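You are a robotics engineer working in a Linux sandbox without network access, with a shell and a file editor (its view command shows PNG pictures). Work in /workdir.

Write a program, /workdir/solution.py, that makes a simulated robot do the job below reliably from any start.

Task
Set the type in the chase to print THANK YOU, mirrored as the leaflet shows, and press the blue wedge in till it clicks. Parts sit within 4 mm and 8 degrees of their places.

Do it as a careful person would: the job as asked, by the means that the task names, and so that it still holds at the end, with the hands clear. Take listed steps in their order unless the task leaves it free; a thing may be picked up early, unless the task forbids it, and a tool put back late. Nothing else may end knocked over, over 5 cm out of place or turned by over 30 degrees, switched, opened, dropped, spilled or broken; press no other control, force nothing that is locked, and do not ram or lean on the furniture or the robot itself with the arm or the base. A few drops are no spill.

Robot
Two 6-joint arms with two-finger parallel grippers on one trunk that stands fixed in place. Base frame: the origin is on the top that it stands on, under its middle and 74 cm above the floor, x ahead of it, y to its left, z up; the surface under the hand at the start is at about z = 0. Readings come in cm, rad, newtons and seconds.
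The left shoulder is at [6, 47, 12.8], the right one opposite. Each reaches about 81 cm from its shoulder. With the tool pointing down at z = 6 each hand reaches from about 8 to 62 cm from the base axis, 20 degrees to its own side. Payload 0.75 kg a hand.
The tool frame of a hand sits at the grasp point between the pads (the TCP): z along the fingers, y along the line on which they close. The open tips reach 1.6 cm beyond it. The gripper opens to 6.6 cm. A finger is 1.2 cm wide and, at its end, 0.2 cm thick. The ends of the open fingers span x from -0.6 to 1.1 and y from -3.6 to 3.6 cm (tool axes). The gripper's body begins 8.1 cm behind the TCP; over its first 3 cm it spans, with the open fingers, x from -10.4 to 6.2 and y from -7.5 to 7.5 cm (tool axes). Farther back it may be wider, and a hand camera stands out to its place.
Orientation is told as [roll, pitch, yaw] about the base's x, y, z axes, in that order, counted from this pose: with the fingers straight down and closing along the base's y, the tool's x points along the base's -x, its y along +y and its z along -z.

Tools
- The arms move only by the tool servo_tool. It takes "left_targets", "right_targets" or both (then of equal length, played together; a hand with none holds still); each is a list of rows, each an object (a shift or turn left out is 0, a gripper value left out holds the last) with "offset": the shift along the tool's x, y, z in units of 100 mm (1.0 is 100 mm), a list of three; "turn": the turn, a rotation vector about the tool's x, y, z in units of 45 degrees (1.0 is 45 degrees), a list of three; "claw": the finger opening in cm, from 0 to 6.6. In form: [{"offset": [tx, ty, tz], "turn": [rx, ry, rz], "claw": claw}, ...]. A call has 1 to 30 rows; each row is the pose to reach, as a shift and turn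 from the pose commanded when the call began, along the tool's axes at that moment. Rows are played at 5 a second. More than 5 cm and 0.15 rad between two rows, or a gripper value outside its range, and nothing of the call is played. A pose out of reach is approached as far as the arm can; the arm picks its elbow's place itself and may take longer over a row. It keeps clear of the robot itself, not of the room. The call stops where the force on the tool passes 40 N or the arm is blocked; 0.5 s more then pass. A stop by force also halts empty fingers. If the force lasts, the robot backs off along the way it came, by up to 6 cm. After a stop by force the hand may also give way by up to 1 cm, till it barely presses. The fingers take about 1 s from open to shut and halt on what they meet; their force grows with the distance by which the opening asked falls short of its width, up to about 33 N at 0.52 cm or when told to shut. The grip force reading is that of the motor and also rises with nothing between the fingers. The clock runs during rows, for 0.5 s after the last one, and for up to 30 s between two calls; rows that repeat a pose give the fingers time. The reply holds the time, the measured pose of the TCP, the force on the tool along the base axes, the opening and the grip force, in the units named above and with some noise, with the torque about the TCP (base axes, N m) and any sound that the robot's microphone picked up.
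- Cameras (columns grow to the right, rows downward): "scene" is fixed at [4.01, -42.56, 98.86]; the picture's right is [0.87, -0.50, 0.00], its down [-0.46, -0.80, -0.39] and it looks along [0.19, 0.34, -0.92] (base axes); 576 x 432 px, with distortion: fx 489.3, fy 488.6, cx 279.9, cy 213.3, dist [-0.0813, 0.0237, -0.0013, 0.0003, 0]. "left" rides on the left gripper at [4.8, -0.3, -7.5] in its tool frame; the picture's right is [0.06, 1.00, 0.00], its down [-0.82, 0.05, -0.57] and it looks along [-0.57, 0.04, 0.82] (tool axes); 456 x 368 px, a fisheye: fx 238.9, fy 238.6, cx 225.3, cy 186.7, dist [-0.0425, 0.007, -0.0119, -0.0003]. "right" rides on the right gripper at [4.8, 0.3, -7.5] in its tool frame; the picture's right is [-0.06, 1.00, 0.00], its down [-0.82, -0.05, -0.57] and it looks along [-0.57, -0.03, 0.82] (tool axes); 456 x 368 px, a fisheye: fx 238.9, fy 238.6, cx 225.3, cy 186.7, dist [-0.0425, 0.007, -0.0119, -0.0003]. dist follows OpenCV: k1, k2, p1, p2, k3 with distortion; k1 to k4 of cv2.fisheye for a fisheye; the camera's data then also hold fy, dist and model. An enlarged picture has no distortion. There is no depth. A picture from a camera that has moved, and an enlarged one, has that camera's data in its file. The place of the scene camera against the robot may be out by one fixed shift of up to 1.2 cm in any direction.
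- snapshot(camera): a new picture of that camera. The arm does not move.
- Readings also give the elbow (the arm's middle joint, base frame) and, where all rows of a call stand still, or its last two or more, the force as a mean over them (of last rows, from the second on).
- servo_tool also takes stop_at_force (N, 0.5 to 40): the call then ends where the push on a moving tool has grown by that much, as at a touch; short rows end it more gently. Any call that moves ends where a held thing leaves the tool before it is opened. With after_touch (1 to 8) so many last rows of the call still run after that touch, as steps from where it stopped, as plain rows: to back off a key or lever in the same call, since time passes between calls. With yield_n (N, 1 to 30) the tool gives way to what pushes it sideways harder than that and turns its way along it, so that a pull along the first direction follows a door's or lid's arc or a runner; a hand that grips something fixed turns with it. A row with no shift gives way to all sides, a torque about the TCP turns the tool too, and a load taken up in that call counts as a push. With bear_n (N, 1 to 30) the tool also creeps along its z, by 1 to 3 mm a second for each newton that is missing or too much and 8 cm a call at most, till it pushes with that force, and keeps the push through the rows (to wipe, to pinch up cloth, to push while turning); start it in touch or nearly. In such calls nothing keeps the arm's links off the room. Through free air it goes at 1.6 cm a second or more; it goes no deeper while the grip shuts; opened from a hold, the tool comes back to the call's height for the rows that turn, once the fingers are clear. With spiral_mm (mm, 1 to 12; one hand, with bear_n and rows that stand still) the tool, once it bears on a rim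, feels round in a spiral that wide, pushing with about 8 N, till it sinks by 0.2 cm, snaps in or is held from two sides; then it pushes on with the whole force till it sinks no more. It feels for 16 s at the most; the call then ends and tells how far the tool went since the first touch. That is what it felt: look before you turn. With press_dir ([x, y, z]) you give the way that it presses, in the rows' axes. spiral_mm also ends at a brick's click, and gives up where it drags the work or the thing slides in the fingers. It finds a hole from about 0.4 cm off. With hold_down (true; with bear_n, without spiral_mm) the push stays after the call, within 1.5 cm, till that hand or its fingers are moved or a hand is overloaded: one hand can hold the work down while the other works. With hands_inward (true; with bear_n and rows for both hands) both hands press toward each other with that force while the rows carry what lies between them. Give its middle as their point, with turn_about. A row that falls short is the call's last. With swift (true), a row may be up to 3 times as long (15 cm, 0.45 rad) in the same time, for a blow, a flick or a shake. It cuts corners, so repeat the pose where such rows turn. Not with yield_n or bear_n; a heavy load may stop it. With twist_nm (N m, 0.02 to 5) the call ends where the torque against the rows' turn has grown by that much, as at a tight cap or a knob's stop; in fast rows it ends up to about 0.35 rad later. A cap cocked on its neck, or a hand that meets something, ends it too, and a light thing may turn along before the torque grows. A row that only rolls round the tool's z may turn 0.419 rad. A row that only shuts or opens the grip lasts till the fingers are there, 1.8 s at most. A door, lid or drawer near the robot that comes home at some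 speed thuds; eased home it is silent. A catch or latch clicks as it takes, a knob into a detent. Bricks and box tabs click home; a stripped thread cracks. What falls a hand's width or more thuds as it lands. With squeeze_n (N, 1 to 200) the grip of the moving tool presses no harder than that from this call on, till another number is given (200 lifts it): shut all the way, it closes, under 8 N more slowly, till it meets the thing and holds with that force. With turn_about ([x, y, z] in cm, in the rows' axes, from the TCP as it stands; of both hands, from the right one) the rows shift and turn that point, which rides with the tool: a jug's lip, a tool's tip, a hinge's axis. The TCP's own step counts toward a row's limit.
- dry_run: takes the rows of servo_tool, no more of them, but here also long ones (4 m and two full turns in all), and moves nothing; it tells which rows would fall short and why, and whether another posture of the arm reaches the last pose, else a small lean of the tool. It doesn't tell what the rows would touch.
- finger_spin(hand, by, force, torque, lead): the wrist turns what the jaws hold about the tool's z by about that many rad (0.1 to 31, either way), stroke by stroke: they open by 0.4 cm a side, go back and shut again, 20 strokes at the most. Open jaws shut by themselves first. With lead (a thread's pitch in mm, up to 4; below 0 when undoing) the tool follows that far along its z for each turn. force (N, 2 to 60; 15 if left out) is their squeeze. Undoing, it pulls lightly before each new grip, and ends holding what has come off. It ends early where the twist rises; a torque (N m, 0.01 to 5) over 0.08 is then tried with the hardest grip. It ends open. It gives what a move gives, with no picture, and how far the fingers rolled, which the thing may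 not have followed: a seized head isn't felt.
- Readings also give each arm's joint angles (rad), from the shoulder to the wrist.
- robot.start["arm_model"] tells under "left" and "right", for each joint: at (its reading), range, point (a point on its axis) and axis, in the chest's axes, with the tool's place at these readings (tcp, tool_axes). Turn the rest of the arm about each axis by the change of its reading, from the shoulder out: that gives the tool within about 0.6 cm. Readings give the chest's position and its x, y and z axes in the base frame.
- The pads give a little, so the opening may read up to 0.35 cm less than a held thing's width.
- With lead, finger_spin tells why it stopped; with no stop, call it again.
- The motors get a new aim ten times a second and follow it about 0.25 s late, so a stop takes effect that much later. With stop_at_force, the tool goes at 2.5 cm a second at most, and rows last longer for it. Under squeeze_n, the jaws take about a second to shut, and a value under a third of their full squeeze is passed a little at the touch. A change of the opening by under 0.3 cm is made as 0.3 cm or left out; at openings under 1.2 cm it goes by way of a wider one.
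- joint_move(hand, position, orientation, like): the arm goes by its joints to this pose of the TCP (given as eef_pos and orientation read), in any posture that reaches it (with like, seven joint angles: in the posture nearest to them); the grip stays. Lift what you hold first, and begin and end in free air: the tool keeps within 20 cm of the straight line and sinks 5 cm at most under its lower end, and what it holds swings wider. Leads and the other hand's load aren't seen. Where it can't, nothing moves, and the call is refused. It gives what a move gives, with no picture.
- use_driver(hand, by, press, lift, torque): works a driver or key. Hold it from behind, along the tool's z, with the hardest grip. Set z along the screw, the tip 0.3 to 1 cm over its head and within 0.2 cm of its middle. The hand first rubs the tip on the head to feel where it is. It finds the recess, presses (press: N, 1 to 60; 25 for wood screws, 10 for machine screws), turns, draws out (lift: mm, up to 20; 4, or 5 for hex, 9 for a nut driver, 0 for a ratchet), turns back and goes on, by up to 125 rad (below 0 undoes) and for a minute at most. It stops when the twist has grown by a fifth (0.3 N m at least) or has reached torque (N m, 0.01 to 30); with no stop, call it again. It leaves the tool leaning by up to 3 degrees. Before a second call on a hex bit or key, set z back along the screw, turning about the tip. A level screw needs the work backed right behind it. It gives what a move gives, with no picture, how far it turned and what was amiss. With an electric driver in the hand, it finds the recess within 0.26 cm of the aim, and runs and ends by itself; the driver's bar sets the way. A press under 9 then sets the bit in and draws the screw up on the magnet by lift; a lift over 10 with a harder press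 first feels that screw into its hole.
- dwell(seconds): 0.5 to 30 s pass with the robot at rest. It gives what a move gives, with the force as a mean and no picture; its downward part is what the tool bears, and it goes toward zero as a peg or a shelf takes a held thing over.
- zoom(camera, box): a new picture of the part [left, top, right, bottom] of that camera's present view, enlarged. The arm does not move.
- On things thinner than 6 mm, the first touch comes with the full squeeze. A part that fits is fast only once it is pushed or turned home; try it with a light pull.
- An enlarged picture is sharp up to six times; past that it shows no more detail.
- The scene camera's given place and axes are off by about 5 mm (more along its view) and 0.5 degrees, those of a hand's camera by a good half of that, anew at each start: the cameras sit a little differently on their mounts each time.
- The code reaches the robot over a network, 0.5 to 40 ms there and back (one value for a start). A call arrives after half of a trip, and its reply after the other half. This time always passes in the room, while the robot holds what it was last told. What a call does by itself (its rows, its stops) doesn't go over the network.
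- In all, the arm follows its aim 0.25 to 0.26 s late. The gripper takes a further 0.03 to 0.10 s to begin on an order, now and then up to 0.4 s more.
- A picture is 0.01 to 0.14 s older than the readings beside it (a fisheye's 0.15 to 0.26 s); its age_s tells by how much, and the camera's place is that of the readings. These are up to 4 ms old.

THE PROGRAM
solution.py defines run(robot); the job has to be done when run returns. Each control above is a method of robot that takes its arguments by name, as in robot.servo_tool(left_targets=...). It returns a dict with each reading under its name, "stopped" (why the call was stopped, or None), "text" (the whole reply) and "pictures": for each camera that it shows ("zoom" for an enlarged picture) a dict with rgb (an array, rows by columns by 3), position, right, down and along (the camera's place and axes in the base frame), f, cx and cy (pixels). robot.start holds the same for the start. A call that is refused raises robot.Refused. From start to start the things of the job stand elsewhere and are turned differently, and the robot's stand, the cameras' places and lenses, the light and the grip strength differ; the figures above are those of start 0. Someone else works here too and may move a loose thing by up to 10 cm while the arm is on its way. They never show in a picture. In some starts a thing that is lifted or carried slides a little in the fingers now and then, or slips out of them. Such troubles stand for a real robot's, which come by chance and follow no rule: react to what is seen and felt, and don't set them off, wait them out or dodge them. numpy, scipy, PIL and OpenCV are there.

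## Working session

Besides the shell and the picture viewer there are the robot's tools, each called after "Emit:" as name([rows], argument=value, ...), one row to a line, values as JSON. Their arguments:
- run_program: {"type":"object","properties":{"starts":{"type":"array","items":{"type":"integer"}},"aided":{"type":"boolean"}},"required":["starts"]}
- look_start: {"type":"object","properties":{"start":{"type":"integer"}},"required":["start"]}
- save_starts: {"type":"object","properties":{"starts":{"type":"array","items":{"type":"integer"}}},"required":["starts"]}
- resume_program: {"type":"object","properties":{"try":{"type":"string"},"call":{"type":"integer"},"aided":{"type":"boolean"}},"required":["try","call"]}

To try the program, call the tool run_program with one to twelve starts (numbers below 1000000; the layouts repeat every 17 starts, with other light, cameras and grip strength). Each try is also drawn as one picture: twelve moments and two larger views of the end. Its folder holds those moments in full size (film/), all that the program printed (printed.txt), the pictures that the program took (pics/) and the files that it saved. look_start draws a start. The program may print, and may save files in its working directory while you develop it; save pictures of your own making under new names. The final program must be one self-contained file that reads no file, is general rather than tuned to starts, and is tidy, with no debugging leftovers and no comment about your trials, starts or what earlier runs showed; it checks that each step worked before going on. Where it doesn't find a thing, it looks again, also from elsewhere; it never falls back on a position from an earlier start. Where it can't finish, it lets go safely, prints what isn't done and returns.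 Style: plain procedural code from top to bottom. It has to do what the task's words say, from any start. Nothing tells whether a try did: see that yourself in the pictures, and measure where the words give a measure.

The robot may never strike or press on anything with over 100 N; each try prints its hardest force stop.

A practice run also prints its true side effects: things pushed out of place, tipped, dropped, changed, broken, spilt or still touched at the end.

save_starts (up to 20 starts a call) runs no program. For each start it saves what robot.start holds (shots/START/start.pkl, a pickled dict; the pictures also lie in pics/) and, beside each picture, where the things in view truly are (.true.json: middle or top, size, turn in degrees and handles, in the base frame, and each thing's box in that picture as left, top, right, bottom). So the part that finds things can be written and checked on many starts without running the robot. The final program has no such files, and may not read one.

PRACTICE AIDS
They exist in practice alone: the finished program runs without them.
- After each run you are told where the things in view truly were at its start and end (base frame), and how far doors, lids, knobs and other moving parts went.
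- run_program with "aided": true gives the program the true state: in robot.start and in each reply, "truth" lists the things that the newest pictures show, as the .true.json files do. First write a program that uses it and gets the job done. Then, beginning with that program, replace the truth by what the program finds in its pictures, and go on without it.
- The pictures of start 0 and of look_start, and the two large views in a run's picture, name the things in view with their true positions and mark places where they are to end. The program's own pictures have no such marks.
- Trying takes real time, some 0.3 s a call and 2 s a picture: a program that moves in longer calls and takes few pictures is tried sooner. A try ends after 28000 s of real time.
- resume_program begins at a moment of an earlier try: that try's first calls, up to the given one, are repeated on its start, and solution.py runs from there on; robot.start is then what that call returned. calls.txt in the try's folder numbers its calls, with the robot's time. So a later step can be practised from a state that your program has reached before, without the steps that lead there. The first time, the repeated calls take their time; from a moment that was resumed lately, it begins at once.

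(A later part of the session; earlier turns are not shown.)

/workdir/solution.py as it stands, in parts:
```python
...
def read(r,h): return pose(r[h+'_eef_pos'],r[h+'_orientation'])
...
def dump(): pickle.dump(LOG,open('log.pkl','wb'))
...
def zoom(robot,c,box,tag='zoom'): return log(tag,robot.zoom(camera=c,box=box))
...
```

```bash
cd /workdir; mkdir -p src; cat > src/a_geom.py <<'EOF'
"""Set THANK YOU in the chase, mirrored as the leaflet shows, and lock it with the wedge.

Lengths are in cm, angles in rad, poses are 4 x 4 matrices. The world frame has the table
at z = 0 and its x and y along the lines of the mat, whose grid also calibrates the arms.
"""
from itertools import product
from types import SimpleNamespace

import cv2
import numpy as np
from numpy.linalg import inv, norm
from scipy.optimize import minimize
from scipy.spatial.transform import Rotation

X, Y, Z = np.eye(3)
DOWN = np.diag([-1.0, 1.0, -1.0])      # tool axes with the fingers straight down


class Trouble(Exception):
    """A step did not work out."""


# ---------------------------------------------------------------- geometry

def rot(vector):
    return cv2.Rodrigues(np.asarray(vector, float))[0]


def rotvec(matrix):
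    return Rotation.from_matrix(matrix).as_rotvec()


def pose(rotation=np.eye(3), position=(0, 0, 0)):
    result = np.eye(4)
    result[:3, :3], result[:3, 3] = rotation, position
    return result


def shift(x=0.0, y=0.0, z=0.0):
    return pose(position=(x, y, z))


def turn(vector, about=(0, 0, 0)):
    rotation = rot(vector)
    return pose(rotation, about - rotation @ about)


def apply(frame, points):
    return np.asarray(points, float) @ frame[:3, :3].T + frame[:3, 3]


def nudge(frame, change):
    """Turn a pose about its origin and shift it, both along the outer axes."""
    return pose(rot(change[:3]) @ frame[:3, :3], frame[:3, 3] + change[3:6])


def difference(goal, frame):
    """The change that nudges frame into goal."""
    return np.r_[rotvec(goal[:3, :3] @ frame[:3, :3].T), goal[:3, 3] - frame[:3, 3]]


def heading(frame):
    return np.arctan2(frame[1, 0] - frame[0, 1], frame[0, 0] + frame[1, 1])


def lean(frame):
    return np.arccos(np.clip(frame[2, 2], -1, 1))


def wrap(value, period=2 * np.pi):
    return (value + period / 2) % period - period / 2


def box(centre, size):
    return np.array(centre, float), np.array(size, float) / 2


def corners(solid):
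    return solid[0] + solid[1] * np.array(list(product((-1, 1), repeat=3)))

EOF
cat > src/b_motion.py <<'EOF'

# ---------------------------------------------------------------- the arms

JOINTS = [0, 1, 3, 4, 5, 6]            # the third entry of the readings is no joint
# How far a joint's aim has to lead it when it turns up and when it turns down.
LEAD = np.array([[3, 0, 1, 3, 3, 4], [-3, -30, -16, -2, -3, -5]]) * 1e-3
SHOULDER_LEAD = np.array([7, 21]) * 1e-3    # its change with the shoulder's load


def make_arm(start, name):
    model = start["arm_model"][name]
    chest = pose(Rotation.from_matrix(np.array(start["chest axes"]).T).as_matrix(), start["chest position"])
    axes = np.array(model["axis"])[JOINTS] @ chest[:3, :3].T
    tool = pose(Rotation.from_matrix(np.array(model["tool_axes"]).T).as_matrix(), model["tcp"])
    arm = SimpleNamespace(
        name=name, zero=np.array(model["at"])[JOINTS], limits=np.array(model["range"])[JOINTS],
        points=apply(chest, np.array(model["point"])[JOINTS]), axes=axes / norm(axes, axis=1)[:, None],
        tool=chest @ tool, base=np.eye(4), errors=np.zeros(17), fixes=[], lead=LEAD.copy(),
        aim=None, held=None, parked=False)
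    read_arm(arm, start)
    arm.mount = inv(arm.reading) @ camera_pose(start["pictures"][name])
    return arm


def read_arm(arm, reply):
    rotation = Rotation.from_euler("xyz", reply[arm.name + "_orientation"]).as_matrix() @ DOWN
    arm.reading = pose(rotation, reply[arm.name + "_eef_pos"])
    angles = np.array(reply[arm.name + "_joint angles"])[JOINTS]
    exact = solve_joints(arm, arm.reading, angles)
    arm.q = angles if exact is None else exact
    arm.opening = reply[arm.name + "_gripper_width"]
    arm.force = np.array(reply[arm.name + "_ft_force"])


def chain(arm, q):
    """The tool's pose as the motors reckon it, and its Jacobian (turn, then shift)."""
    rotation, origin = np.eye(3), np.zeros(3)
    points, axes = np.empty((6, 3)), np.empty((6, 3))
    for i in range(6):
        points[i], axes[i] = rotation @ arm.points[i] + origin, rotation @ arm.axes[i]
        rotation = rotation @ rot(arm.axes[i] * (q[i] - arm.zero[i]))
        origin = points[i] - rotation @ arm.points[i]
    tool = pose(rotation, origin) @ arm.tool
    return tool, np.vstack([axes.T, np.cross(axes, tool[:3, 3] - points).T])


def solve_joints(arm, goal, q):
    for _ in range(25):
        tool, jacobian = chain(arm, q)
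        step = np.linalg.lstsq(jacobian, difference(goal, tool), rcond=1e-6)[0]
        size = np.abs(step).max()
        q = q + step * min(1, 0.4 / max(size, 1e-9))
        if size < 1e-4:
            return q
    return None


def loads(arm, q):
    """The lever of the hand's weight on each joint, in forearm lengths."""
    tool, jacobian = chain(arm, q)
    return (jacobian[5] + np.cross(jacobian[:3].T, -10 * tool[:3, 2])[:, 2]) / 30


def joint_errors(arm, q, errors):
    return errors[:6] + np.r_[0, errors[6:8], 0, errors[8], 0] * loads(arm, q)


def tool_pose(arm, q=None, errors=None):
    """The true pose of the tool: zero errors, sag, the tool's seat and the arm's place allowed for."""
    q = arm.q if q is None else q
    errors = arm.errors if errors is None else errors
    tool = chain(arm, q + joint_errors(arm, q, errors))[0]
    return shift(*errors[15:]) @ arm.base @ tool @ pose(rot(errors[9:12]), errors[12:15])


def posture(arm, goal, near=None):
    """Joint readings at which the tool truly has this pose, or None if it is out of reach."""
    errors = arm.errors
    goal = inv(shift(*errors[15:]) @ arm.base) @ goal @ inv(pose(rot(errors[9:12]), errors[12:15]))
    wrist = apply(goal, inv(arm.tool)[:3] @ np.r_[arm.points[4], 1]) - arm.points[1]
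    if norm(wrist) > norm(np.diff(arm.points[[1, 2, 4]], axis=0), axis=1).sum() - 1.5:
        return None
    q = near
    if near is None:
        known = arm.points[4] - arm.points[1]
        swing = wrap(np.arctan2(wrist[1], wrist[0]) - np.arctan2(known[1], known[0])) * np.sign(arm.axes[0, 2])
        q = np.array([arm.zero[0] + swing, 0.2, 1.6, 0, 1.3, 0])
        q[5] = heading(inv(chain(arm, q)[0]) @ goal) * np.sign(arm.axes[5] @ arm.tool[:3, 2])
    q = solve_joints(arm, goal, q)
    if q is None:
        return None
    if near is None:
        q[5] = wrap(q[5])
    q = q - joint_errors(arm, q, errors)
    inside = (q > arm.limits[:, 0] + 0.06).all() and (q < arm.limits[:, 1] - 0.06).all()
    return q if inside and q[4] > 0.3 and abs(q[3]) < 1.7 else None


def calibrate(arm, whole=False):
    """Fit the arm's errors to its camera's fixes on the grid, which repeats across the mat."""
    spread = np.r_[[0.04] * 6, [0.01] * 3, [0.006] * 3, [0.2] * 3, 50, 50]
    fixes = arm.fixes[-50:]

    def misses(errors):
        return np.array([difference(seen, tool_pose(arm, q, errors) @ arm.mount) for q, seen in fixes])

    for stage in ("level", "place") if whole else ("place",):
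        noise = np.array([0.003] * 3 + ([1e3] * 2 if stage == "level" else [0.06] * 2) + [0.06])
        if stage == "place" and whole:
            phase = np.exp(2j * np.pi * misses(arm.errors)[:, 3:5] / GRID).sum(axis=0)
            arm.errors[15:] += np.angle(phase) * GRID / (2 * np.pi)
        for soft in (8, 4, 2, 2) if whole else (2,):
            miss = misses(arm.errors)
            slopes = np.stack([(miss - misses(arm.errors + 1e-5 * unit)) / 1e-5 / noise for unit in np.eye(17)], axis=2)
            miss[:, 3:5] = wrap(miss[:, 3:5], GRID)
            miss /= noise
            weight = 1 / (1 + (miss ** 2).mean(axis=1) / soft ** 2)
            normal = np.einsum("n,nij,nik->jk", weight, slopes, slopes) + np.diag(spread ** -2.0)
            pull = np.einsum("n,nij,ni->j", weight, slopes, miss) - arm.errors / spread ** 2
            arm.errors = arm.errors + np.linalg.solve(normal, pull)


def take_reply(job, reply):
    for arm in job.arms:
        read_arm(arm, reply)
    job.heard += reply["text"].lower().count("click")
    dbg_reply(job, reply)  # dbg
    return reply


def anchor(job, arm):
    """Tell the arm to be where it is, so that its commanded pose is known."""
    angles = Rotation.from_matrix(arm.reading[:3, :3] @ DOWN).as_euler("xyz")
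    aim = arm.q.copy()
    take_reply(job, job.robot.joint_move(hand=arm.name, position=arm.reading[:3, 3].tolist(),
                                         orientation=angles.tolist()))
    arm.aim = aim


def rows_for(arm, aims):
    back = inv(chain(arm, arm.aim)[0])
    steps = [back @ chain(arm, q)[0] for q in aims]
    return [{"offset": (step[:3, 3] / 10).tolist(), "turn": (rotvec(step[:3, :3]) / (np.pi / 4)).tolist()}
            for step in steps]


def play(job, arm, aims, claw=None, **options):
    """Send joint aims as servo rows. Returns False if the arm was stopped on the way."""
    fine = []
    for before, after in zip([arm.aim] + aims, aims):
        change = np.abs(chain(arm, before)[1] @ (after - before))
        count = int(max(norm(change[:3]) / 0.135, norm(change[3:]) / 4.3)) + 1
        fine += list(np.linspace(before, after, count + 1)[1:])
    for first in range(0, len(fine), 22):
        part = fine[first:first + 22]
        rows = rows_for(arm, part)
        if claw is not None:
            rows = [dict(row, claw=float(claw)) for row in rows]
        reply = take_reply(job, job.robot.servo_tool(**{arm.name + "_targets": rows}, **options))
        arm.aim = part[-1]
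        if reply["stopped"]:
            arm.aim = arm.q.copy()
            return False
        if "out of reach" in reply["text"]:
            anchor(job, arm)
            return False
    return True


def lead_of(arm, q):
    lead = arm.lead.copy()
    lead[:, 1] += SHOULDER_LEAD * (loads(arm, q)[1] + 1)
    return lead


def follow(job, arm, path, hold=0, learn=True, **options):
    """Run through these postures, each joint's aim leading it by as much as its friction asks."""
    aims, here, ahead = [], arm.q, arm.aim - arm.q
    way = np.zeros(6)
    for q in path:
        moving = np.abs(q - here) > 4e-4 if aims else np.abs(path[-1] - here) > 4e-4
        way = np.where(moving, np.sign(q - here), way)
        lead = lead_of(arm, q)
        ahead = np.where(way > 0, lead[0], np.where(way < 0, lead[1], ahead))
        if not aims:
            aims.append(here + ahead)
        aims.append(q + ahead)
        here = q
    done = play(job, arm, aims + [aims[-1]] * hold, **options)
    if done and learn:
        behind = np.clip(here - arm.q, -0.005, 0.005)
        arm.lead += 0.6 * behind * np.array([way > 0, way < 0])
        arm.lead = np.clip(arm.lead, LEAD - 0.015, LEAD + 0.015)
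    return done


def line(arm, goal, step=1.0):
    """Postures along the straight way from the tool's pose to goal, slowing down at the end."""
    start = tool_pose(arm)
    change = difference(goal, start)
    count = int(np.ceil(max(norm(change[3:]) / step, norm(change[:3]) / 0.08, 1e-6)))
    shares = np.arange(1, count + 1) / count
    if norm(change[3:]) > 0.6:
        shares = np.r_[shares[:-1], 1 - 0.3 / count, 1]
    path, q = [], arm.q
    for share in shares:
        q = posture(arm, nudge(start, change * share), q)
        if q is None:
            raise Trouble("the %s arm does not reach" % arm.name)
        path.append(q)
    return path


def glide(job, arm, goal, step=1.0, **options):
    return follow(job, arm, line(arm, goal, step), **options)


def miss_of(arm, goal):
    """How far the fingertips' neighbourhood is from where goal would have it."""
    change = difference(goal, tool_pose(arm))
    return norm(change[3:]) + 3 * norm(change[:3])


def settle(job, arm, goal, within=0.06, tries=4, **options):
    """Go to a pose in free air and correct until the readings agree with it."""
    for _ in range(tries):
        if not glide(job, arm, goal, hold=1, **options):
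            raise Trouble("the %s arm was stopped" % arm.name)
        if miss_of(arm, goal) < within:
            break


def set_claw(job, arm, claw, rows=3, **options):
    return play(job, arm, [arm.aim] * rows, claw=claw, **options)


def sweep(start, goal, slow=1.0):
    """Postures from start to goal by the joints, easing in and out."""
    size = np.abs((goal - start) * [1.6, 1.4, 1.2, 1, 1, 1]).max() * slow
    count = int(np.ceil(size / 0.13)) + 3
    speed = np.minimum(1, np.minimum(np.arange(1, count + 1), np.arange(count, 0, -1)) ** 1.5 / 4)
    return [start + (goal - start) * share for share in np.cumsum(speed) / speed.sum()]

EOF
cat > src/dbg.py <<'EOF'

import pickle, time
DBG = dict(calls=[], pics=[], notes=[], t0=time.time())
def dbg_reply(job, reply):
    job.clock = reply['clock']
    DBG['calls'].append({k: v for k, v in reply.items() if k not in ('pictures', 'text')})
    if 'truth' in reply: job.truth = reply['truth']
    extra = [l for l in reply['text'].split('\n') if not l.startswith(('clock', 'left_', 'right_', 'chest', 'left joints', 'right joints', 'stops so'))]
    if extra: print('  [%.1f] reply:' % reply['clock'], extra)
def say(job, *a):
    print('[%.0f|%d]' % (getattr(job, 'clock', 0), len(DBG['pics'])), *[np.round(x, 2) if isinstance(x, (np.ndarray, float)) else x for x in a])
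def dbg_pic(job, arm, pic, raw, tag):
    DBG['pics'].append(dict(tag=tag, arm=arm.name if arm else None, q=arm.q.copy() if arm else None, opening=arm.opening if arm else None, C=pic.pose.copy(),
        raw={k: v for k, v in raw.items() if k != 'rgb'}, png=cv2.imencode('.png', np.ascontiguousarray(raw['rgb']))[1], clock=getattr(job, 'clock', 0), truth=getattr(job, 'truth', None),
        mount=arm.mount.copy() if arm else None))
    pic.index = len(DBG['pics']) - 1
def dbg_dump(job):
    DBG['start'] = {k: v for k, v in job.robot.start.items()}
    DBG['arms'] = job.arms
    DBG['things'] = getattr(job, 'things', None)
    pickle.dump(DBG, open('log.pkl', 'wb'))
    print('real time %.0f' % (time.time() - DBG['t0']))
np.set_printoptions(precision=2, suppress=True, linewidth=200)
EOF
cat > src/c0_cam.py <<'EOF'

# ---------------------------------------------------------------- pictures

GRID = 2.0                             # pitch of the mat's lines
MAT_TOP = 0.8


def camera_pose(raw):
    axes = np.c_[raw["right"], raw["down"], raw["along"]]
    return pose(Rotation.from_matrix(axes).as_matrix(), raw["position"])


def project(pic, points):
    local = (np.asarray(points, float) - pic.pose[:3, 3]) @ pic.pose[:3, :3]
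    return local[..., :2] / np.maximum(local[..., 2:], 1e-3) * pic.f + pic.centre


def rays(pic, pixels):
    flat = (np.asarray(pixels, float) - pic.centre) / pic.f
    return np.concatenate([flat, np.ones_like(flat[..., :1])], axis=-1) @ pic.pose[:3, :3].T


def on_level(pic, pixels, height):
    along = rays(pic, pixels)
    return pic.pose[:3, 3] + along * (height - pic.pose[2, 3]) / np.minimum(along[..., 2:], -1e-3)


def sample(image, pixels):
    flat = np.ascontiguousarray(pixels, "f4").reshape(-1, 2)
    rows = np.resize(flat, (-(-len(flat) // 1000), 1000, 2))
    values = cv2.remap(image, rows, None, cv2.INTER_LINEAR).reshape((-1,) + image.shape[2:])
    return values[:len(flat)].reshape(pixels.shape[:-1] + image.shape[2:])

EOF
cat > exp/t_motion.py <<'EOF'
exec(open('/dev/null').read())
def shot(job, arm, box, tag):
    raw = job.robot.zoom(camera=arm.name, box=box)['pictures']['zoom']
    pic = SimpleNamespace(pose=tool_pose(arm) @ arm.mount)
    dbg_pic(job, arm, pic, raw, tag)
def run(robot):
    job = SimpleNamespace(robot=robot, heard=0)
    job.arms = left, right = [make_arm(robot.start, n) for n in ('left', 'right')]
    try:
        for arm in job.arms: anchor(job, arm)
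        follow(job, left, sweep(left.q, posture(left, pose(DOWN, (25, 45, 22)))))
        rng = np.random.default_rng(0)
        arm = right
        for k in range(8):
            goal = pose(rot(Z * rng.choice([-1, 1]) * np.pi / 2) @ DOWN, (rng.uniform(28, 33), rng.uniform(-22, -14), 9))
            follow(job, arm, sweep(arm.q, posture(arm, goal)), hold=1)
            say(job, 'arrive', difference(goal, tool_pose(arm)) * [57, 57, 57, 10, 10, 10])
            for d in ([0, 0, -2], [0, 0, -1], [0, 0, 0], [rng.uniform(-.3, .3), rng.uniform(-.3, .3), 0], [0, 0, 0], [0, 0, 0], [0, 0, -1]):
                goal = shift(*d) @ goal
                glide(job, arm, goal, hold=1)
                say(job, np.array(d), difference(goal, tool_pose(arm)) * [57, 57, 57, 10, 10, 10], (posture(arm, goal, arm.q) - arm.q) * 1000)
                if d[2] == -1 or d[0]:
                    take_reply(job, robot.dwell(seconds=0.5)); shot(job, arm, [95, 0, 355, 200], 'm')
            glide(job, arm, shift(0, 0, 4) @ goal)
        print(arm.lead * 1000)
    finally:
        dbg_dump(job)
EOF
sed -i 1d exp/t_motion.py; cat src/a_geom.py src/b_motion.py src/c0_cam.py src/dbg.py exp/t_motion.py > solution.py
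```

```text
(no output)
```

Emit:
run_program(starts=[2])

```text
start 2: the program ran to its end; ended at 147 s after 125 calls; force stops 0; side effects: none; picture: runs/009_start2/film.png
truly, at the start (base frame, cm): letter t type block middle [28.6, 0.5, 2.0], turned -85.0 degrees; letter h type block middle [25.0, -48.3, 2.0], turned 2.0 degrees; letter a type block middle [17.3, -37.1, 1.7], turned 149.0 degrees; letter n type block middle [34.7, 0.1, 2.0], turned -144.0 degrees; letter k type block middle [21.8, -29.4, 2.0], turned 63.0 degrees; heart type block middle [34.9, -7.2, 2.0], turned -27.0 degrees; letter y type block middle [27.3, 12.5, 2.0], turned -49.0 degrees; letter o type block middle [21.6, 3.4, 2.0], turned 180.0 degrees; letter u type block middle [36.0, 11.7, 2.0], turned 50.0 degrees; heart type block middle [41.5, 4.4, 2.0], turned -118.0 degrees; walnut spacing bar middle [39.9, -19.6, 1.6], turned 82.0 degrees; blue locking wedge middle [42.3, -38.0, 2.4], turned -92.0 degrees; steel chase middle [29.3, -18.0, 1.6], turned -90.0 degrees; type project board middle [32.5, -18.0, 0.4], turned -90.0 degrees; letter v type block middle [23.0, -4.5, 2.0], turned -86.0 degrees; letter l type block middle [29.2, -31.5, 2.0], turned -176.0 degrees
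truly, at the end (base frame, cm): letter t type block middle [28.6, 0.5, 2.0], turned -85.0 degrees; letter a type block middle [17.3, -37.1, 1.7], turned 149.0 degrees; letter n type block middle [34.7, 0.1, 2.0], turned -144.0 degrees; letter k type block middle [21.8, -29.4, 2.0], turned 63.0 degrees; heart type block middle [34.9, -7.2, 2.0], turned -27.0 degrees; letter y type block middle [27.3, 12.5, 2.0], turned -49.0 degrees; letter o type block middle [21.6, 3.4, 2.0], turned 180.0 degrees; letter u type block middle [36.0, 11.7, 2.0], turned 50.0 degrees; heart type block middle [41.5, 4.4, 2.0], turned -118.0 degrees; walnut spacing bar middle [39.9, -19.6, 1.6], turned 82.0 degrees; blue locking wedge middle [42.3, -38.0, 2.4], turned -92.0 degrees; steel chase middle [29.3, -18.0, 1.6], turned -90.0 degrees; type project board middle [32.5, -18.0, 0.4], turned -90.0 degrees; letter v type block middle [23.0, -4.5, 2.0], turned -86.0 degrees; letter l type block middle [29.2, -31.5, 2.0], turned -176.0 degrees; letter e type block middle [23.0, -43.9, 2.0], turned 1.0 degrees
4  1.15 -1.97  1.85  5.02 -6.84]
[89|14] [0 0 0] [-0.06  0.17  0.13 -0.62 -0.51 -0.1 ] [-0.57 -0.51  1.09  1.78  2.2  -3.72]
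[90|14] [ 0  0 -1] [ 0.    0.11  0.13  0.28  0.39 -0.1 ] [-0.66  2.29 -2.8   1.76  1.88 -3.85]
[95|15] arrive [-0.    0.    0.24 -0.04 -0.07  0.1 ]
[97|15] [ 0  0 -2] [-0.    0.17 -0.62  0.26  0.13 -0.4 ] [-1.45  2.51 -2.19  2.56  1.62  8.17]
[98|15] [ 0  0 -1] [ 0.11 -0.17 -0.1  -0.14 -0.27  1.  ] [ 0.34 -4.43  2.8  -1.14 -1.84  2.69]
[100|16] [0 0 0] [-0.   -0.17  0.01 -0.14 -0.07  0.5 ] [ 1.33 -2.32  1.55 -2.62 -1.17  2.4 ]
[102|16] [-0.07  0.3   0.  ] [-0.   -0.17  0.01 -0.44  0.31 -0.9 ] [ 2.54  0.2   3.12 -2.62 -5.25  3.59]
[104|17] [0 0 0] [-0.11  0.11  0.13  0.56  0.01 -0.  ] [-1.21  2.67 -4.    0.31  4.15 -3.56]
[105|17] [0 0 0] [-0.11  0.17  0.13  0.26  0.21 -0.1 ] [-0.69  3.09 -4.24  1.19  4.61 -3.47]
[107|17] [ 0  0 -1] [-0.   -0.11  0.13 -0.64  0.21  0.5 ] [ 2.38 -2.25  1.48 -1.79 -0.52  1.08]
[117|18] arrive [-0.11  0.29  0.33 -1.72 -1.56 -0.7 ]
[118|18] [ 0  0 -2] [-0.    0.23 -0.18 -0.12  0.24 -0.9 ] [-0.92  3.14 -1.27  3.43  0.71  0.73]
[120|18] [ 0  0 -1] [-0.17  0.11 -0.01  0.18  0.24 -0.5 ] [ 0.25  3.69 -3.63 -0.46  3.53  0.67]
[122|19] [0 0 0] [ 0.4  -0.    0.1  -1.22  1.44  0.8 ] [ 2.43 -3.45  2.13  5.13 -4.03 -1.82]
[123|19] [ 0.11 -0.07  0.  ] [ 0.29 -0.11 -0.41  0.21  0.47  0.7 ] [-0.51 -2.61  1.25  1.98 -3.74  5.74]
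[126|20] [0 0 0] [ 0.23 -0.23 -0.3   0.41  0.37  0.3 ] [ 0.04 -2.14  2.07 -0.5  -5.56  5.47]
[127|20] [0 0 0] [ 0.23 -0.    0.1  -0.09  0.77 -0.4 ] [ 0.13  0.39  0.93  2.93 -4.38 -3.06]
[128|20] [ 0  0 -1] [-0.   -0.11  0.1  -1.39 -0.33 -0.3 ] [ 2.91 -3.49  6.5  -1.76 -4.3   2.01]
[133|21] arrive [-0.4   0.17  0.1  -0.55 -0.48 -0.4 ]
[135|21] [ 0  0 -2] [-0.4   0.11  0.1   0.45 -0.78 -0.6 ] [-0.85  3.83 -3.27 -2.86  6.27 -1.31]
[136|21] [ 0  0 -1] [-0.28  0.11  0.22 -0.15 -0.58 -0.4 ] [ 0.1   2.04 -1.47 -1.54  4.64 -2.93]
[138|22] [0 0 0] [ 0.28  0.11 -0.18  0.65  0.82  0.8 ] [-2.51  0.06 -3.18  5.27  0.27 -1.92]
[140|22] [ 0.02 -0.11  0.  ] [-0.51  0.4  -0.07 -1.49 -2.82 -2.7 ] [-1.38  1.84  7.6   0.32  1.95 -0.37]
[142|23] [0 0 0] [ 0.11 -0.11 -0.13 -1.29  0.28  0.3 ] [ 3.37 -3.64  4.19 -0.46 -3.34  5.8 ]
[143|23] [0 0 0] [ 0.23 -0.11 -0.13 -0.59  0.18  0.5 ] [ 1.12 -3.93  3.83  0.9  -4.31  2.87]
[144|23] [ 0  0 -1] [ 0.11 -0.17 -0.01  1.31  0.88  0.4 ] [-0.74  1.57 -3.92 -1.44 -1.05  0.21]
[[  0.66   0.38   3.65   1.8    0.78   2.73]
 [ -1.55 -31.66 -10.32  -0.51  -5.86  -6.78]]
real time 127
```

```bash
cd /workdir; head -44 runs/009_start2/printed.txt; tail -4 runs/009_start2/printed.txt
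```

```text
[9|0] arrive [ 0.17 -0.11 -0.01 -0.71  1.18 -0.1 ]
[11|0] [ 0  0 -2] [ 0.   -0.11 -0.01  0.29  0.18  1.  ] [ 0.58 -1.55 -1.81 -1.7   2.    1.65]
[12|0] [ 0  0 -1] [-0.11 -0.   -0.01 -0.21 -0.32  0.2 ] [ 0.6  -0.61  0.04 -1.6   2.04  1.66]
[14|1] [0 0 0] [-0.    0.17 -0.01  0.19 -0.52  0.3 ] [-2.71 -0.12 -1.03  2.62  3.17 -3.91]
[15|1] [-0.29  0.19  0.  ] [-0.17 -0.   -0.01 -0.41  0.16  0.3 ] [ 2.36  0.27 -1.55 -2.39  3.51  3.85]
[18|2] [0 0 0] [-0.29  0.11 -0.01 -1.41 -1.04 -1.3 ] [ 2.1   0.3   4.7  -2.22  0.04  3.48]
[19|2] [0 0 0] [-0.    0.11 -0.01 -0.41 -1.44 -0.1 ] [-2.78 -2.91  4.35  1.76 -0.1  -3.51]
[20|2] [ 0  0 -1] [ 0.17 -0.11 -0.01  0.59 -0.14  0.  ] [-1.85 -1.2   1.65  0.62 -4.03 -2.  ]
[26|3] arrive [ 0.06 -0.    0.1   1.24 -0.77  0.1 ]
[27|3] [ 0  0 -2] [-0.   -0.11  0.1   0.34  0.13 -0.4 ] [ 0.33  0.75  0.37 -1.67 -2.45 -0.71]
[28|3] [ 0  0 -1] [-0.   -0.11  0.1  -0.96  0.33 -0.5 ] [ 3.09 -1.13  3.6  -1.69 -3.8   2.1 ]
[31|4] [0 0 0] [-0.11  0.11  0.1  -1.26  0.43  0.7 ] [ 2.99 -0.96 -1.2   0.19  4.99  1.1 ]
[32|4] [0.14 0.03 0.  ] [-0.06  0.11 -0.18 -0.29 -0.61 -1.1 ] [-0.89  1.04  2.58  0.93 -1.54  1.88]
[34|5] [0 0 0] [ 0.11 -0.11 -0.01 -0.29 -0.11  0.9 ] [ 0.43 -3.8   2.36 -0.18 -1.38  0.72]
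[35|5] [0 0 0] [-0.   -0.17  0.27  0.71 -0.01  1.4 ] [-0.22 -1.97 -2.32 -2.56  2.3  -3.8 ]
[37|5] [ 0  0 -1] [-0.17  0.11  0.1   0.61  0.19 -0.6 ] [-0.58  4.57 -4.73 -0.58  3.73 -2.09]
[41|6] arrive [-0.06  0.28 -0.13 -0.01  0.12 -1.  ]
[43|6] [ 0  0 -2] [ 0.11  0.11 -0.18 -0.41  0.12 -0.9 ] [-0.54  0.89  2.21  3.24 -3.03  1.08]
[45|6] [ 0  0 -1] [-0.11 -0.   -0.01  0.09  0.42  0.6 ] [ 1.46  0.77 -3.42 -1.69  4.04  2.54]
[47|7] [0 0 0] [-0.11 -0.11 -0.01  0.29  0.62  1.1 ] [ 2.24 -0.12 -4.12 -3.31  4.18  4.17]
[48|7] [ 0.21 -0.28  0.  ] [ 0.17 -0.    0.1   0.34  0.22 -1.7 ] [-1.4   2.88  2.57  2.53 -7.51 -4.49]
[50|8] [0 0 0] [-0.11  0.    0.1  -0.26 -0.48 -0.9 ] [ 0.34  0.85  2.31 -1.7  -1.79 -0.58]
[51|8] [0 0 0] [ 0.23 -0.17 -0.3  -0.06  0.02  1.8 ] [-0.33 -6.02  1.45  1.03 -0.36  4.34]
[53|8] [ 0  0 -1] [ 0.    0.17  0.16 -0.56  0.72 -1.  ] [ 1.38  3.27 -0.72  2.46 -0.37 -2.75]
[57|9] arrive [ 0.11 -0.17 -0.07  0.48  0.45 -0.3 ]
[59|9] [ 0  0 -2] [-0.06 -0.   -0.18 -0.12  0.25 -0.3 ] [ 1.09  1.18 -0.51 -0.8   0.05  4.67]
[61|9] [ 0  0 -1] [-0.   -0.17  0.1   0.18  0.15  0.1 ] [ 1.1  -0.68  0.59 -2.5  -1.99  0.59]
[63|10] [0 0 0] [ 0.11  0.   -0.3   0.68 -0.65  0.4 ] [-3.31 -1.47  0.54  1.62 -0.51  1.06]
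[64|10] [0.22 0.02 0.  ] [ 0.   -0.23 -0.13 -0.24 -1.4  -0.2 ] [-0.64 -4.59  7.35 -3.31 -5.57  3.24]
[66|11] [0 0 0] [ 0.11 -0.11  0.27 -0.94  0.1   0.4 ] [ 2.02 -3.95  4.12 -0.05 -3.   -2.75]
[67|11] [0 0 0] [-0.11  0.17  0.1  -0.24  0.5  -1.1 ] [ 1.    4.41 -2.05  0.87  1.17 -1.24]
[69|11] [ 0  0 -1] [-0.28  0.06  0.1   0.66  0.1  -0.6 ] [ 0.41  4.96 -4.87 -3.29  4.19  0.38]
[79|12] arrive [-0.    0.11 -0.1  -0.27 -0.63 -0.4 ]
[80|12] [ 0  0 -2] [ 0.17  0.   -0.1   0.23 -0.13 -0.1 ] [-1.94 -0.9   1.6   2.39 -2.86 -1.34]
[82|12] [ 0  0 -1] [ 0.17 -0.11 -0.1   0.03 -0.23 -0.7 ] [-0.9  -1.2   4.39  0.74 -6.74  0.5 ]
[84|13] [0 0 0] [-0.11 -0.17  0.3   0.13 -0.13  0.2 ] [ 1.49 -0.72  0.2  -4.19 -0.09 -1.49]
[85|13] [-0.23  0.1   0.  ] [-0.    0.    0.3  -0.12  0.29  0.2 ] [ 0.82  0.01 -0.8   0.    0.79 -4.38]
[88|14] [0 0 0] [-0.11  0.23  0.3  -0.32 -0.21  0.1 ] [-0.64  1.15 -1.97  1.85  5.02 -6.84]
[89|14] [0 0 0] [-0.06  0.17  0.13 -0.62 -0.51 -0.1 ] [-0.57 -0.51  1.09  1.78  2.2  -3.72]
[90|14] [ 0  0 -1] [ 0.    0.11  0.13  0.28  0.39 -0.1 ] [-0.66  2.29 -2.8   1.76  1.88 -3.85]
[95|15] arrive [-0.    0.    0.24 -0.04 -0.07  0.1 ]
[97|15] [ 0  0 -2] [-0.    0.17 -0.62  0.26  0.13 -0.4 ] [-1.45  2.51 -2.19  2.56  1.62  8.17]
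[98|15] [ 0  0 -1] [ 0.11 -0.17 -0.1  -0.14 -0.27  1.  ] [ 0.34 -4.43  2.8  -1.14 -1.84  2.69]
[100|16] [0 0 0] [-0.   -0.17  0.01 -0.14 -0.07  0.5 ] [ 1.33 -2.32  1.55 -2.62 -1.17  2.4 ]
[144|23] [ 0  0 -1] [ 0.11 -0.17 -0.01  1.31  0.88  0.4 ] [-0.74  1.57 -3.92 -1.44 -1.05  0.21]
[[  0.66   0.38   3.65   1.8    0.78   2.73]
 [ -1.55 -31.66 -10.32  -0.51  -5.86  -6.78]]
real time 127
```

```bash
cd /workdir; ls; ls src exp runs; cat src/a_geom.py src/b_motion.py
```

```text
exp
pics
runs
shots
solution.py
src
start0
tmp
exp:
base.py
grid.py
kin.py
mont.py
t_motion.py

runs:
002_start1
003_start0
004_start4
005_start0
006_start0
007_start3
007_start6
008_start13
009_start2

src:
a_geom.py
b_motion.py
c0_cam.py
dbg.py
"""Set THANK YOU in the chase, mirrored as the leaflet shows, and lock it with the wedge.

Lengths are in cm, angles in rad, poses are 4 x 4 matrices. The world frame has the table
at z = 0 and its x and y along the lines of the mat, whose grid also calibrates the arms.
"""
from itertools import product
from types import SimpleNamespace

import cv2
import numpy as np
from numpy.linalg import inv, norm
from scipy.optimize import minimize
from scipy.spatial.transform import Rotation

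X, Y, Z = np.eye(3)
DOWN = np.diag([-1.0, 1.0, -1.0])      # tool axes with the fingers straight down


class Trouble(Exception):
    """A step did not work out."""


# ---------------------------------------------------------------- geometry

def rot(vector):
    return cv2.Rodrigues(np.asarray(vector, float))[0]


def rotvec(matrix):
    return Rotation.from_matrix(matrix).as_rotvec()


def pose(rotation=np.eye(3), position=(0, 0, 0)):
    result = np.eye(4)
    result[:3, :3], result[:3, 3] = rotation, position
    return result


def shift(x=0.0, y=0.0, z=0.0):
    return pose(position=(x, y, z))


def turn(vector, about=(0, 0, 0)):
    rotation = rot(vector)
    return pose(rotation, about - rotation @ about)


def apply(frame, points):
    return np.asarray(points, float) @ frame[:3, :3].T + frame[:3, 3]


def nudge(frame, change):
    """Turn a pose about its origin and shift it, both along the outer axes."""
    return pose(rot(change[:3]) @ frame[:3, :3], frame[:3, 3] + change[3:6])


def difference(goal, frame):
    """The change that nudges frame into goal."""
    return np.r_[rotvec(goal[:3, :3] @ frame[:3, :3].T), goal[:3, 3] - frame[:3, 3]]


def heading(frame):
    return np.arctan2(frame[1, 0] - frame[0, 1], frame[0, 0] + frame[1, 1])


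def lean(frame):
    return np.arccos(np.clip(frame[2, 2], -1, 1))


def wrap(value, period=2 * np.pi):
    return (value + period / 2) % period - period / 2


def box(centre, size):
    return np.array(centre, float), np.array(size, float) / 2


def corners(solid):
    return solid[0] + solid[1] * np.array(list(product((-1, 1), repeat=3)))


# ---------------------------------------------------------------- the arms

JOINTS = [0, 1, 3, 4, 5, 6]            # the third entry of the readings is no joint
# How far a joint's aim has to lead it when it turns up and when it turns down.
LEAD = np.array([[3, 0, 1, 3, 3, 4], [-3, -30, -16, -2, -3, -5]]) * 1e-3
SHOULDER_LEAD = np.array([7, 21]) * 1e-3    # its change with the shoulder's load


def make_arm(start, name):
    model = start["arm_model"][name]
    chest = pose(Rotation.from_matrix(np.array(start["chest axes"]).T).as_matrix(), start["chest position"])
    axes = np.array(model["axis"])[JOINTS] @ chest[:3, :3].T
    tool = pose(Rotation.from_matrix(np.array(model["tool_axes"]).T).as_matrix(), model["tcp"])
    arm = SimpleNamespace(
        name=name, zero=np.array(model["at"])[JOINTS], limits=np.array(model["range"])[JOINTS],
        points=apply(chest, np.array(model["point"])[JOINTS]), axes=axes / norm(axes, axis=1)[:, None],
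        tool=chest @ tool, base=np.eye(4), errors=np.zeros(17), fixes=[], lead=LEAD.copy(),
        aim=None, held=None, parked=False)
    read_arm(arm, start)
    arm.mount = inv(arm.reading) @ camera_pose(start["pictures"][name])
    return arm


def read_arm(arm, reply):
    rotation = Rotation.from_euler("xyz", reply[arm.name + "_orientation"]).as_matrix() @ DOWN
    arm.reading = pose(rotation, reply[arm.name + "_eef_pos"])
    angles = np.array(reply[arm.name + "_joint angles"])[JOINTS]
    exact = solve_joints(arm, arm.reading, angles)
    arm.q = angles if exact is None else exact
    arm.opening = reply[arm.name + "_gripper_width"]
    arm.force = np.array(reply[arm.name + "_ft_force"])


def chain(arm, q):
    """The tool's pose as the motors reckon it, and its Jacobian (turn, then shift)."""
    rotation, origin = np.eye(3), np.zeros(3)
    points, axes = np.empty((6, 3)), np.empty((6, 3))
    for i in range(6):
        points[i], axes[i] = rotation @ arm.points[i] + origin, rotation @ arm.axes[i]
        rotation = rotation @ rot(arm.axes[i] * (q[i] - arm.zero[i]))
        origin = points[i] - rotation @ arm.points[i]
    tool = pose(rotation, origin) @ arm.tool
    return tool, np.vstack([axes.T, np.cross(axes, tool[:3, 3] - points).T])


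def solve_joints(arm, goal, q):
    for _ in range(25):
        tool, jacobian = chain(arm, q)
        step = np.linalg.lstsq(jacobian, difference(goal, tool), rcond=1e-6)[0]
        size = np.abs(step).max()
        q = q + step * min(1, 0.4 / max(size, 1e-9))
        if size < 1e-4:
            return q
    return None


def loads(arm, q):
    """The lever of the hand's weight on each joint, in forearm lengths."""
    tool, jacobian = chain(arm, q)
    return (jacobian[5] + np.cross(jacobian[:3].T, -10 * tool[:3, 2])[:, 2]) / 30


def joint_errors(arm, q, errors):
    return errors[:6] + np.r_[0, errors[6:8], 0, errors[8], 0] * loads(arm, q)


def tool_pose(arm, q=None, errors=None):
    """The true pose of the tool: zero errors, sag, the tool's seat and the arm's place allowed for."""
    q = arm.q if q is None else q
    errors = arm.errors if errors is None else errors
    tool = chain(arm, q + joint_errors(arm, q, errors))[0]
    return shift(*errors[15:]) @ arm.base @ tool @ pose(rot(errors[9:12]), errors[12:15])


def posture(arm, goal, near=None):
    """Joint readings at which the tool truly has this pose, or None if it is out of reach."""
    errors = arm.errors
    goal = inv(shift(*errors[15:]) @ arm.base) @ goal @ inv(pose(rot(errors[9:12]), errors[12:15]))
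    wrist = apply(goal, inv(arm.tool)[:3] @ np.r_[arm.points[4], 1]) - arm.points[1]
    if norm(wrist) > norm(np.diff(arm.points[[1, 2, 4]], axis=0), axis=1).sum() - 1.5:
        return None
    q = near
    if near is None:
        known = arm.points[4] - arm.points[1]
        swing = wrap(np.arctan2(wrist[1], wrist[0]) - np.arctan2(known[1], known[0])) * np.sign(arm.axes[0, 2])
        q = np.array([arm.zero[0] + swing, 0.2, 1.6, 0, 1.3, 0])
        q[5] = heading(inv(chain(arm, q)[0]) @ goal) * np.sign(arm.axes[5] @ arm.tool[:3, 2])
    q = solve_joints(arm, goal, q)
    if q is None:
        return None
    if near is None:
        q[5] = wrap(q[5])
    q = q - joint_errors(arm, q, errors)
    inside = (q > arm.limits[:, 0] + 0.06).all() and (q < arm.limits[:, 1] - 0.06).all()
    return q if inside and q[4] > 0.3 and abs(q[3]) < 1.7 else None


def calibrate(arm, whole=False):
    """Fit the arm's errors to its camera's fixes on the grid, which repeats across the mat."""
    spread = np.r_[[0.04] * 6, [0.01] * 3, [0.006] * 3, [0.2] * 3, 50, 50]
    fixes = arm.fixes[-50:]

    def misses(errors):
        return np.array([difference(seen, tool_pose(arm, q, errors) @ arm.mount) for q, seen in fixes])

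    for stage in ("level", "place") if whole else ("place",):
        noise = np.array([0.003] * 3 + ([1e3] * 2 if stage == "level" else [0.06] * 2) + [0.06])
        if stage == "place" and whole:
            phase = np.exp(2j * np.pi * misses(arm.errors)[:, 3:5] / GRID).sum(axis=0)
            arm.errors[15:] += np.angle(phase) * GRID / (2 * np.pi)
        for soft in (8, 4, 2, 2) if whole else (2,):
            miss = misses(arm.errors)
            slopes = np.stack([(miss - misses(arm.errors + 1e-5 * unit)) / 1e-5 / noise for unit in np.eye(17)], axis=2)
            miss[:, 3:5] = wrap(miss[:, 3:5], GRID)
            miss /= noise
            weight = 1 / (1 + (miss ** 2).mean(axis=1) / soft ** 2)
            normal = np.einsum("n,nij,nik->jk", weight, slopes, slopes) + np.diag(spread ** -2.0)
            pull = np.einsum("n,nij,ni->j", weight, slopes, miss) - arm.errors / spread ** 2
            arm.errors = arm.errors + np.linalg.solve(normal, pull)


def take_reply(job, reply):
    for arm in job.arms:
        read_arm(arm, reply)
    job.heard += reply["text"].lower().count("click")
    dbg_reply(job, reply)  # dbg
    return reply


def anchor(job, arm):
    """Tell the arm to be where it is, so that its commanded pose is known."""
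    angles = Rotation.from_matrix(arm.reading[:3, :3] @ DOWN).as_euler("xyz")
    aim = arm.q.copy()
    take_reply(job, job.robot.joint_move(hand=arm.name, position=arm.reading[:3, 3].tolist(),
                                         orientation=angles.tolist()))
    arm.aim = aim


def rows_for(arm, aims):
    back = inv(chain(arm, arm.aim)[0])
    steps = [back @ chain(arm, q)[0] for q in aims]
    return [{"offset": (step[:3, 3] / 10).tolist(), "turn": (rotvec(step[:3, :3]) / (np.pi / 4)).tolist()}
            for step in steps]


def play(job, arm, aims, claw=None, **options):
    """Send joint aims as servo rows. Returns False if the arm was stopped on the way."""
    fine = []
    for before, after in zip([arm.aim] + aims, aims):
        change = np.abs(chain(arm, before)[1] @ (after - before))
        count = int(max(norm(change[:3]) / 0.135, norm(change[3:]) / 4.3)) + 1
        fine += list(np.linspace(before, after, count + 1)[1:])
    for first in range(0, len(fine), 22):
        part = fine[first:first + 22]
        rows = rows_for(arm, part)
        if claw is not None:
            rows = [dict(row, claw=float(claw)) for row in rows]
        reply = take_reply(job, job.robot.servo_tool(**{arm.name + "_targets": rows}, **options))
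        arm.aim = part[-1]
        if reply["stopped"]:
            arm.aim = arm.q.copy()
            return False
        if "out of reach" in reply["text"]:
            anchor(job, arm)
            return False
    return True


def lead_of(arm, q):
    lead = arm.lead.copy()
    lead[:, 1] += SHOULDER_LEAD * (loads(arm, q)[1] + 1)
    return lead


def follow(job, arm, path, hold=0, learn=True, **options):
    """Run through these postures, each joint's aim leading it by as much as its friction asks."""
    aims, here, ahead = [], arm.q, arm.aim - arm.q
    way = np.zeros(6)
    for q in path:
        moving = np.abs(q - here) > 4e-4 if aims else np.abs(path[-1] - here) > 4e-4
        way = np.where(moving, np.sign(q - here), way)
        lead = lead_of(arm, q)
        ahead = np.where(way > 0, lead[0], np.where(way < 0, lead[1], ahead))
        if not aims:
            aims.append(here + ahead)
        aims.append(q + ahead)
        here = q
    done = play(job, arm, aims + [aims[-1]] * hold, **options)
    if done and learn:
        behind = np.clip(here - arm.q, -0.005, 0.005)
        arm.lead += 0.6 * behind * np.array([way > 0, way < 0])
        arm.lead = np.clip(arm.lead, LEAD - 0.015, LEAD + 0.015)
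    return done


def line(arm, goal, step=1.0):
    """Postures along the straight way from the tool's pose to goal, slowing down at the end."""
    start = tool_pose(arm)
    change = difference(goal, start)
    count = int(np.ceil(max(norm(change[3:]) / step, norm(change[:3]) / 0.08, 1e-6)))
    shares = np.arange(1, count + 1) / count
    if norm(change[3:]) > 0.6:
        shares = np.r_[shares[:-1], 1 - 0.3 / count, 1]
    path, q = [], arm.q
    for share in shares:
        q = posture(arm, nudge(start, change * share), q)
        if q is None:
            raise Trouble("the %s arm does not reach" % arm.name)
        path.append(q)
    return path


def glide(job, arm, goal, step=1.0, **options):
    return follow(job, arm, line(arm, goal, step), **options)


def miss_of(arm, goal):
    """How far the fingertips' neighbourhood is from where goal would have it."""
    change = difference(goal, tool_pose(arm))
    return norm(change[3:]) + 3 * norm(change[:3])


def settle(job, arm, goal, within=0.06, tries=4, **options):
    """Go to a pose in free air and correct until the readings agree with it."""
    for _ in range(tries):
        if not glide(job, arm, goal, hold=1, **options):
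            raise Trouble("the %s arm was stopped" % arm.name)
        if miss_of(arm, goal) < within:
            break


def set_claw(job, arm, claw, rows=3, **options):
    return play(job, arm, [arm.aim] * rows, claw=claw, **options)


def sweep(start, goal, slow=1.0):
    """Postures from start to goal by the joints, easing in and out."""
    size = np.abs((goal - start) * [1.6, 1.4, 1.2, 1, 1, 1]).max() * slow
    count = int(np.ceil(size / 0.13)) + 3
    speed = np.minimum(1, np.minimum(np.arange(1, count + 1), np.arange(count, 0, -1)) ** 1.5 / 4)
    return [start + (goal - start) * share for share in np.cumsum(speed) / speed.sum()]
```

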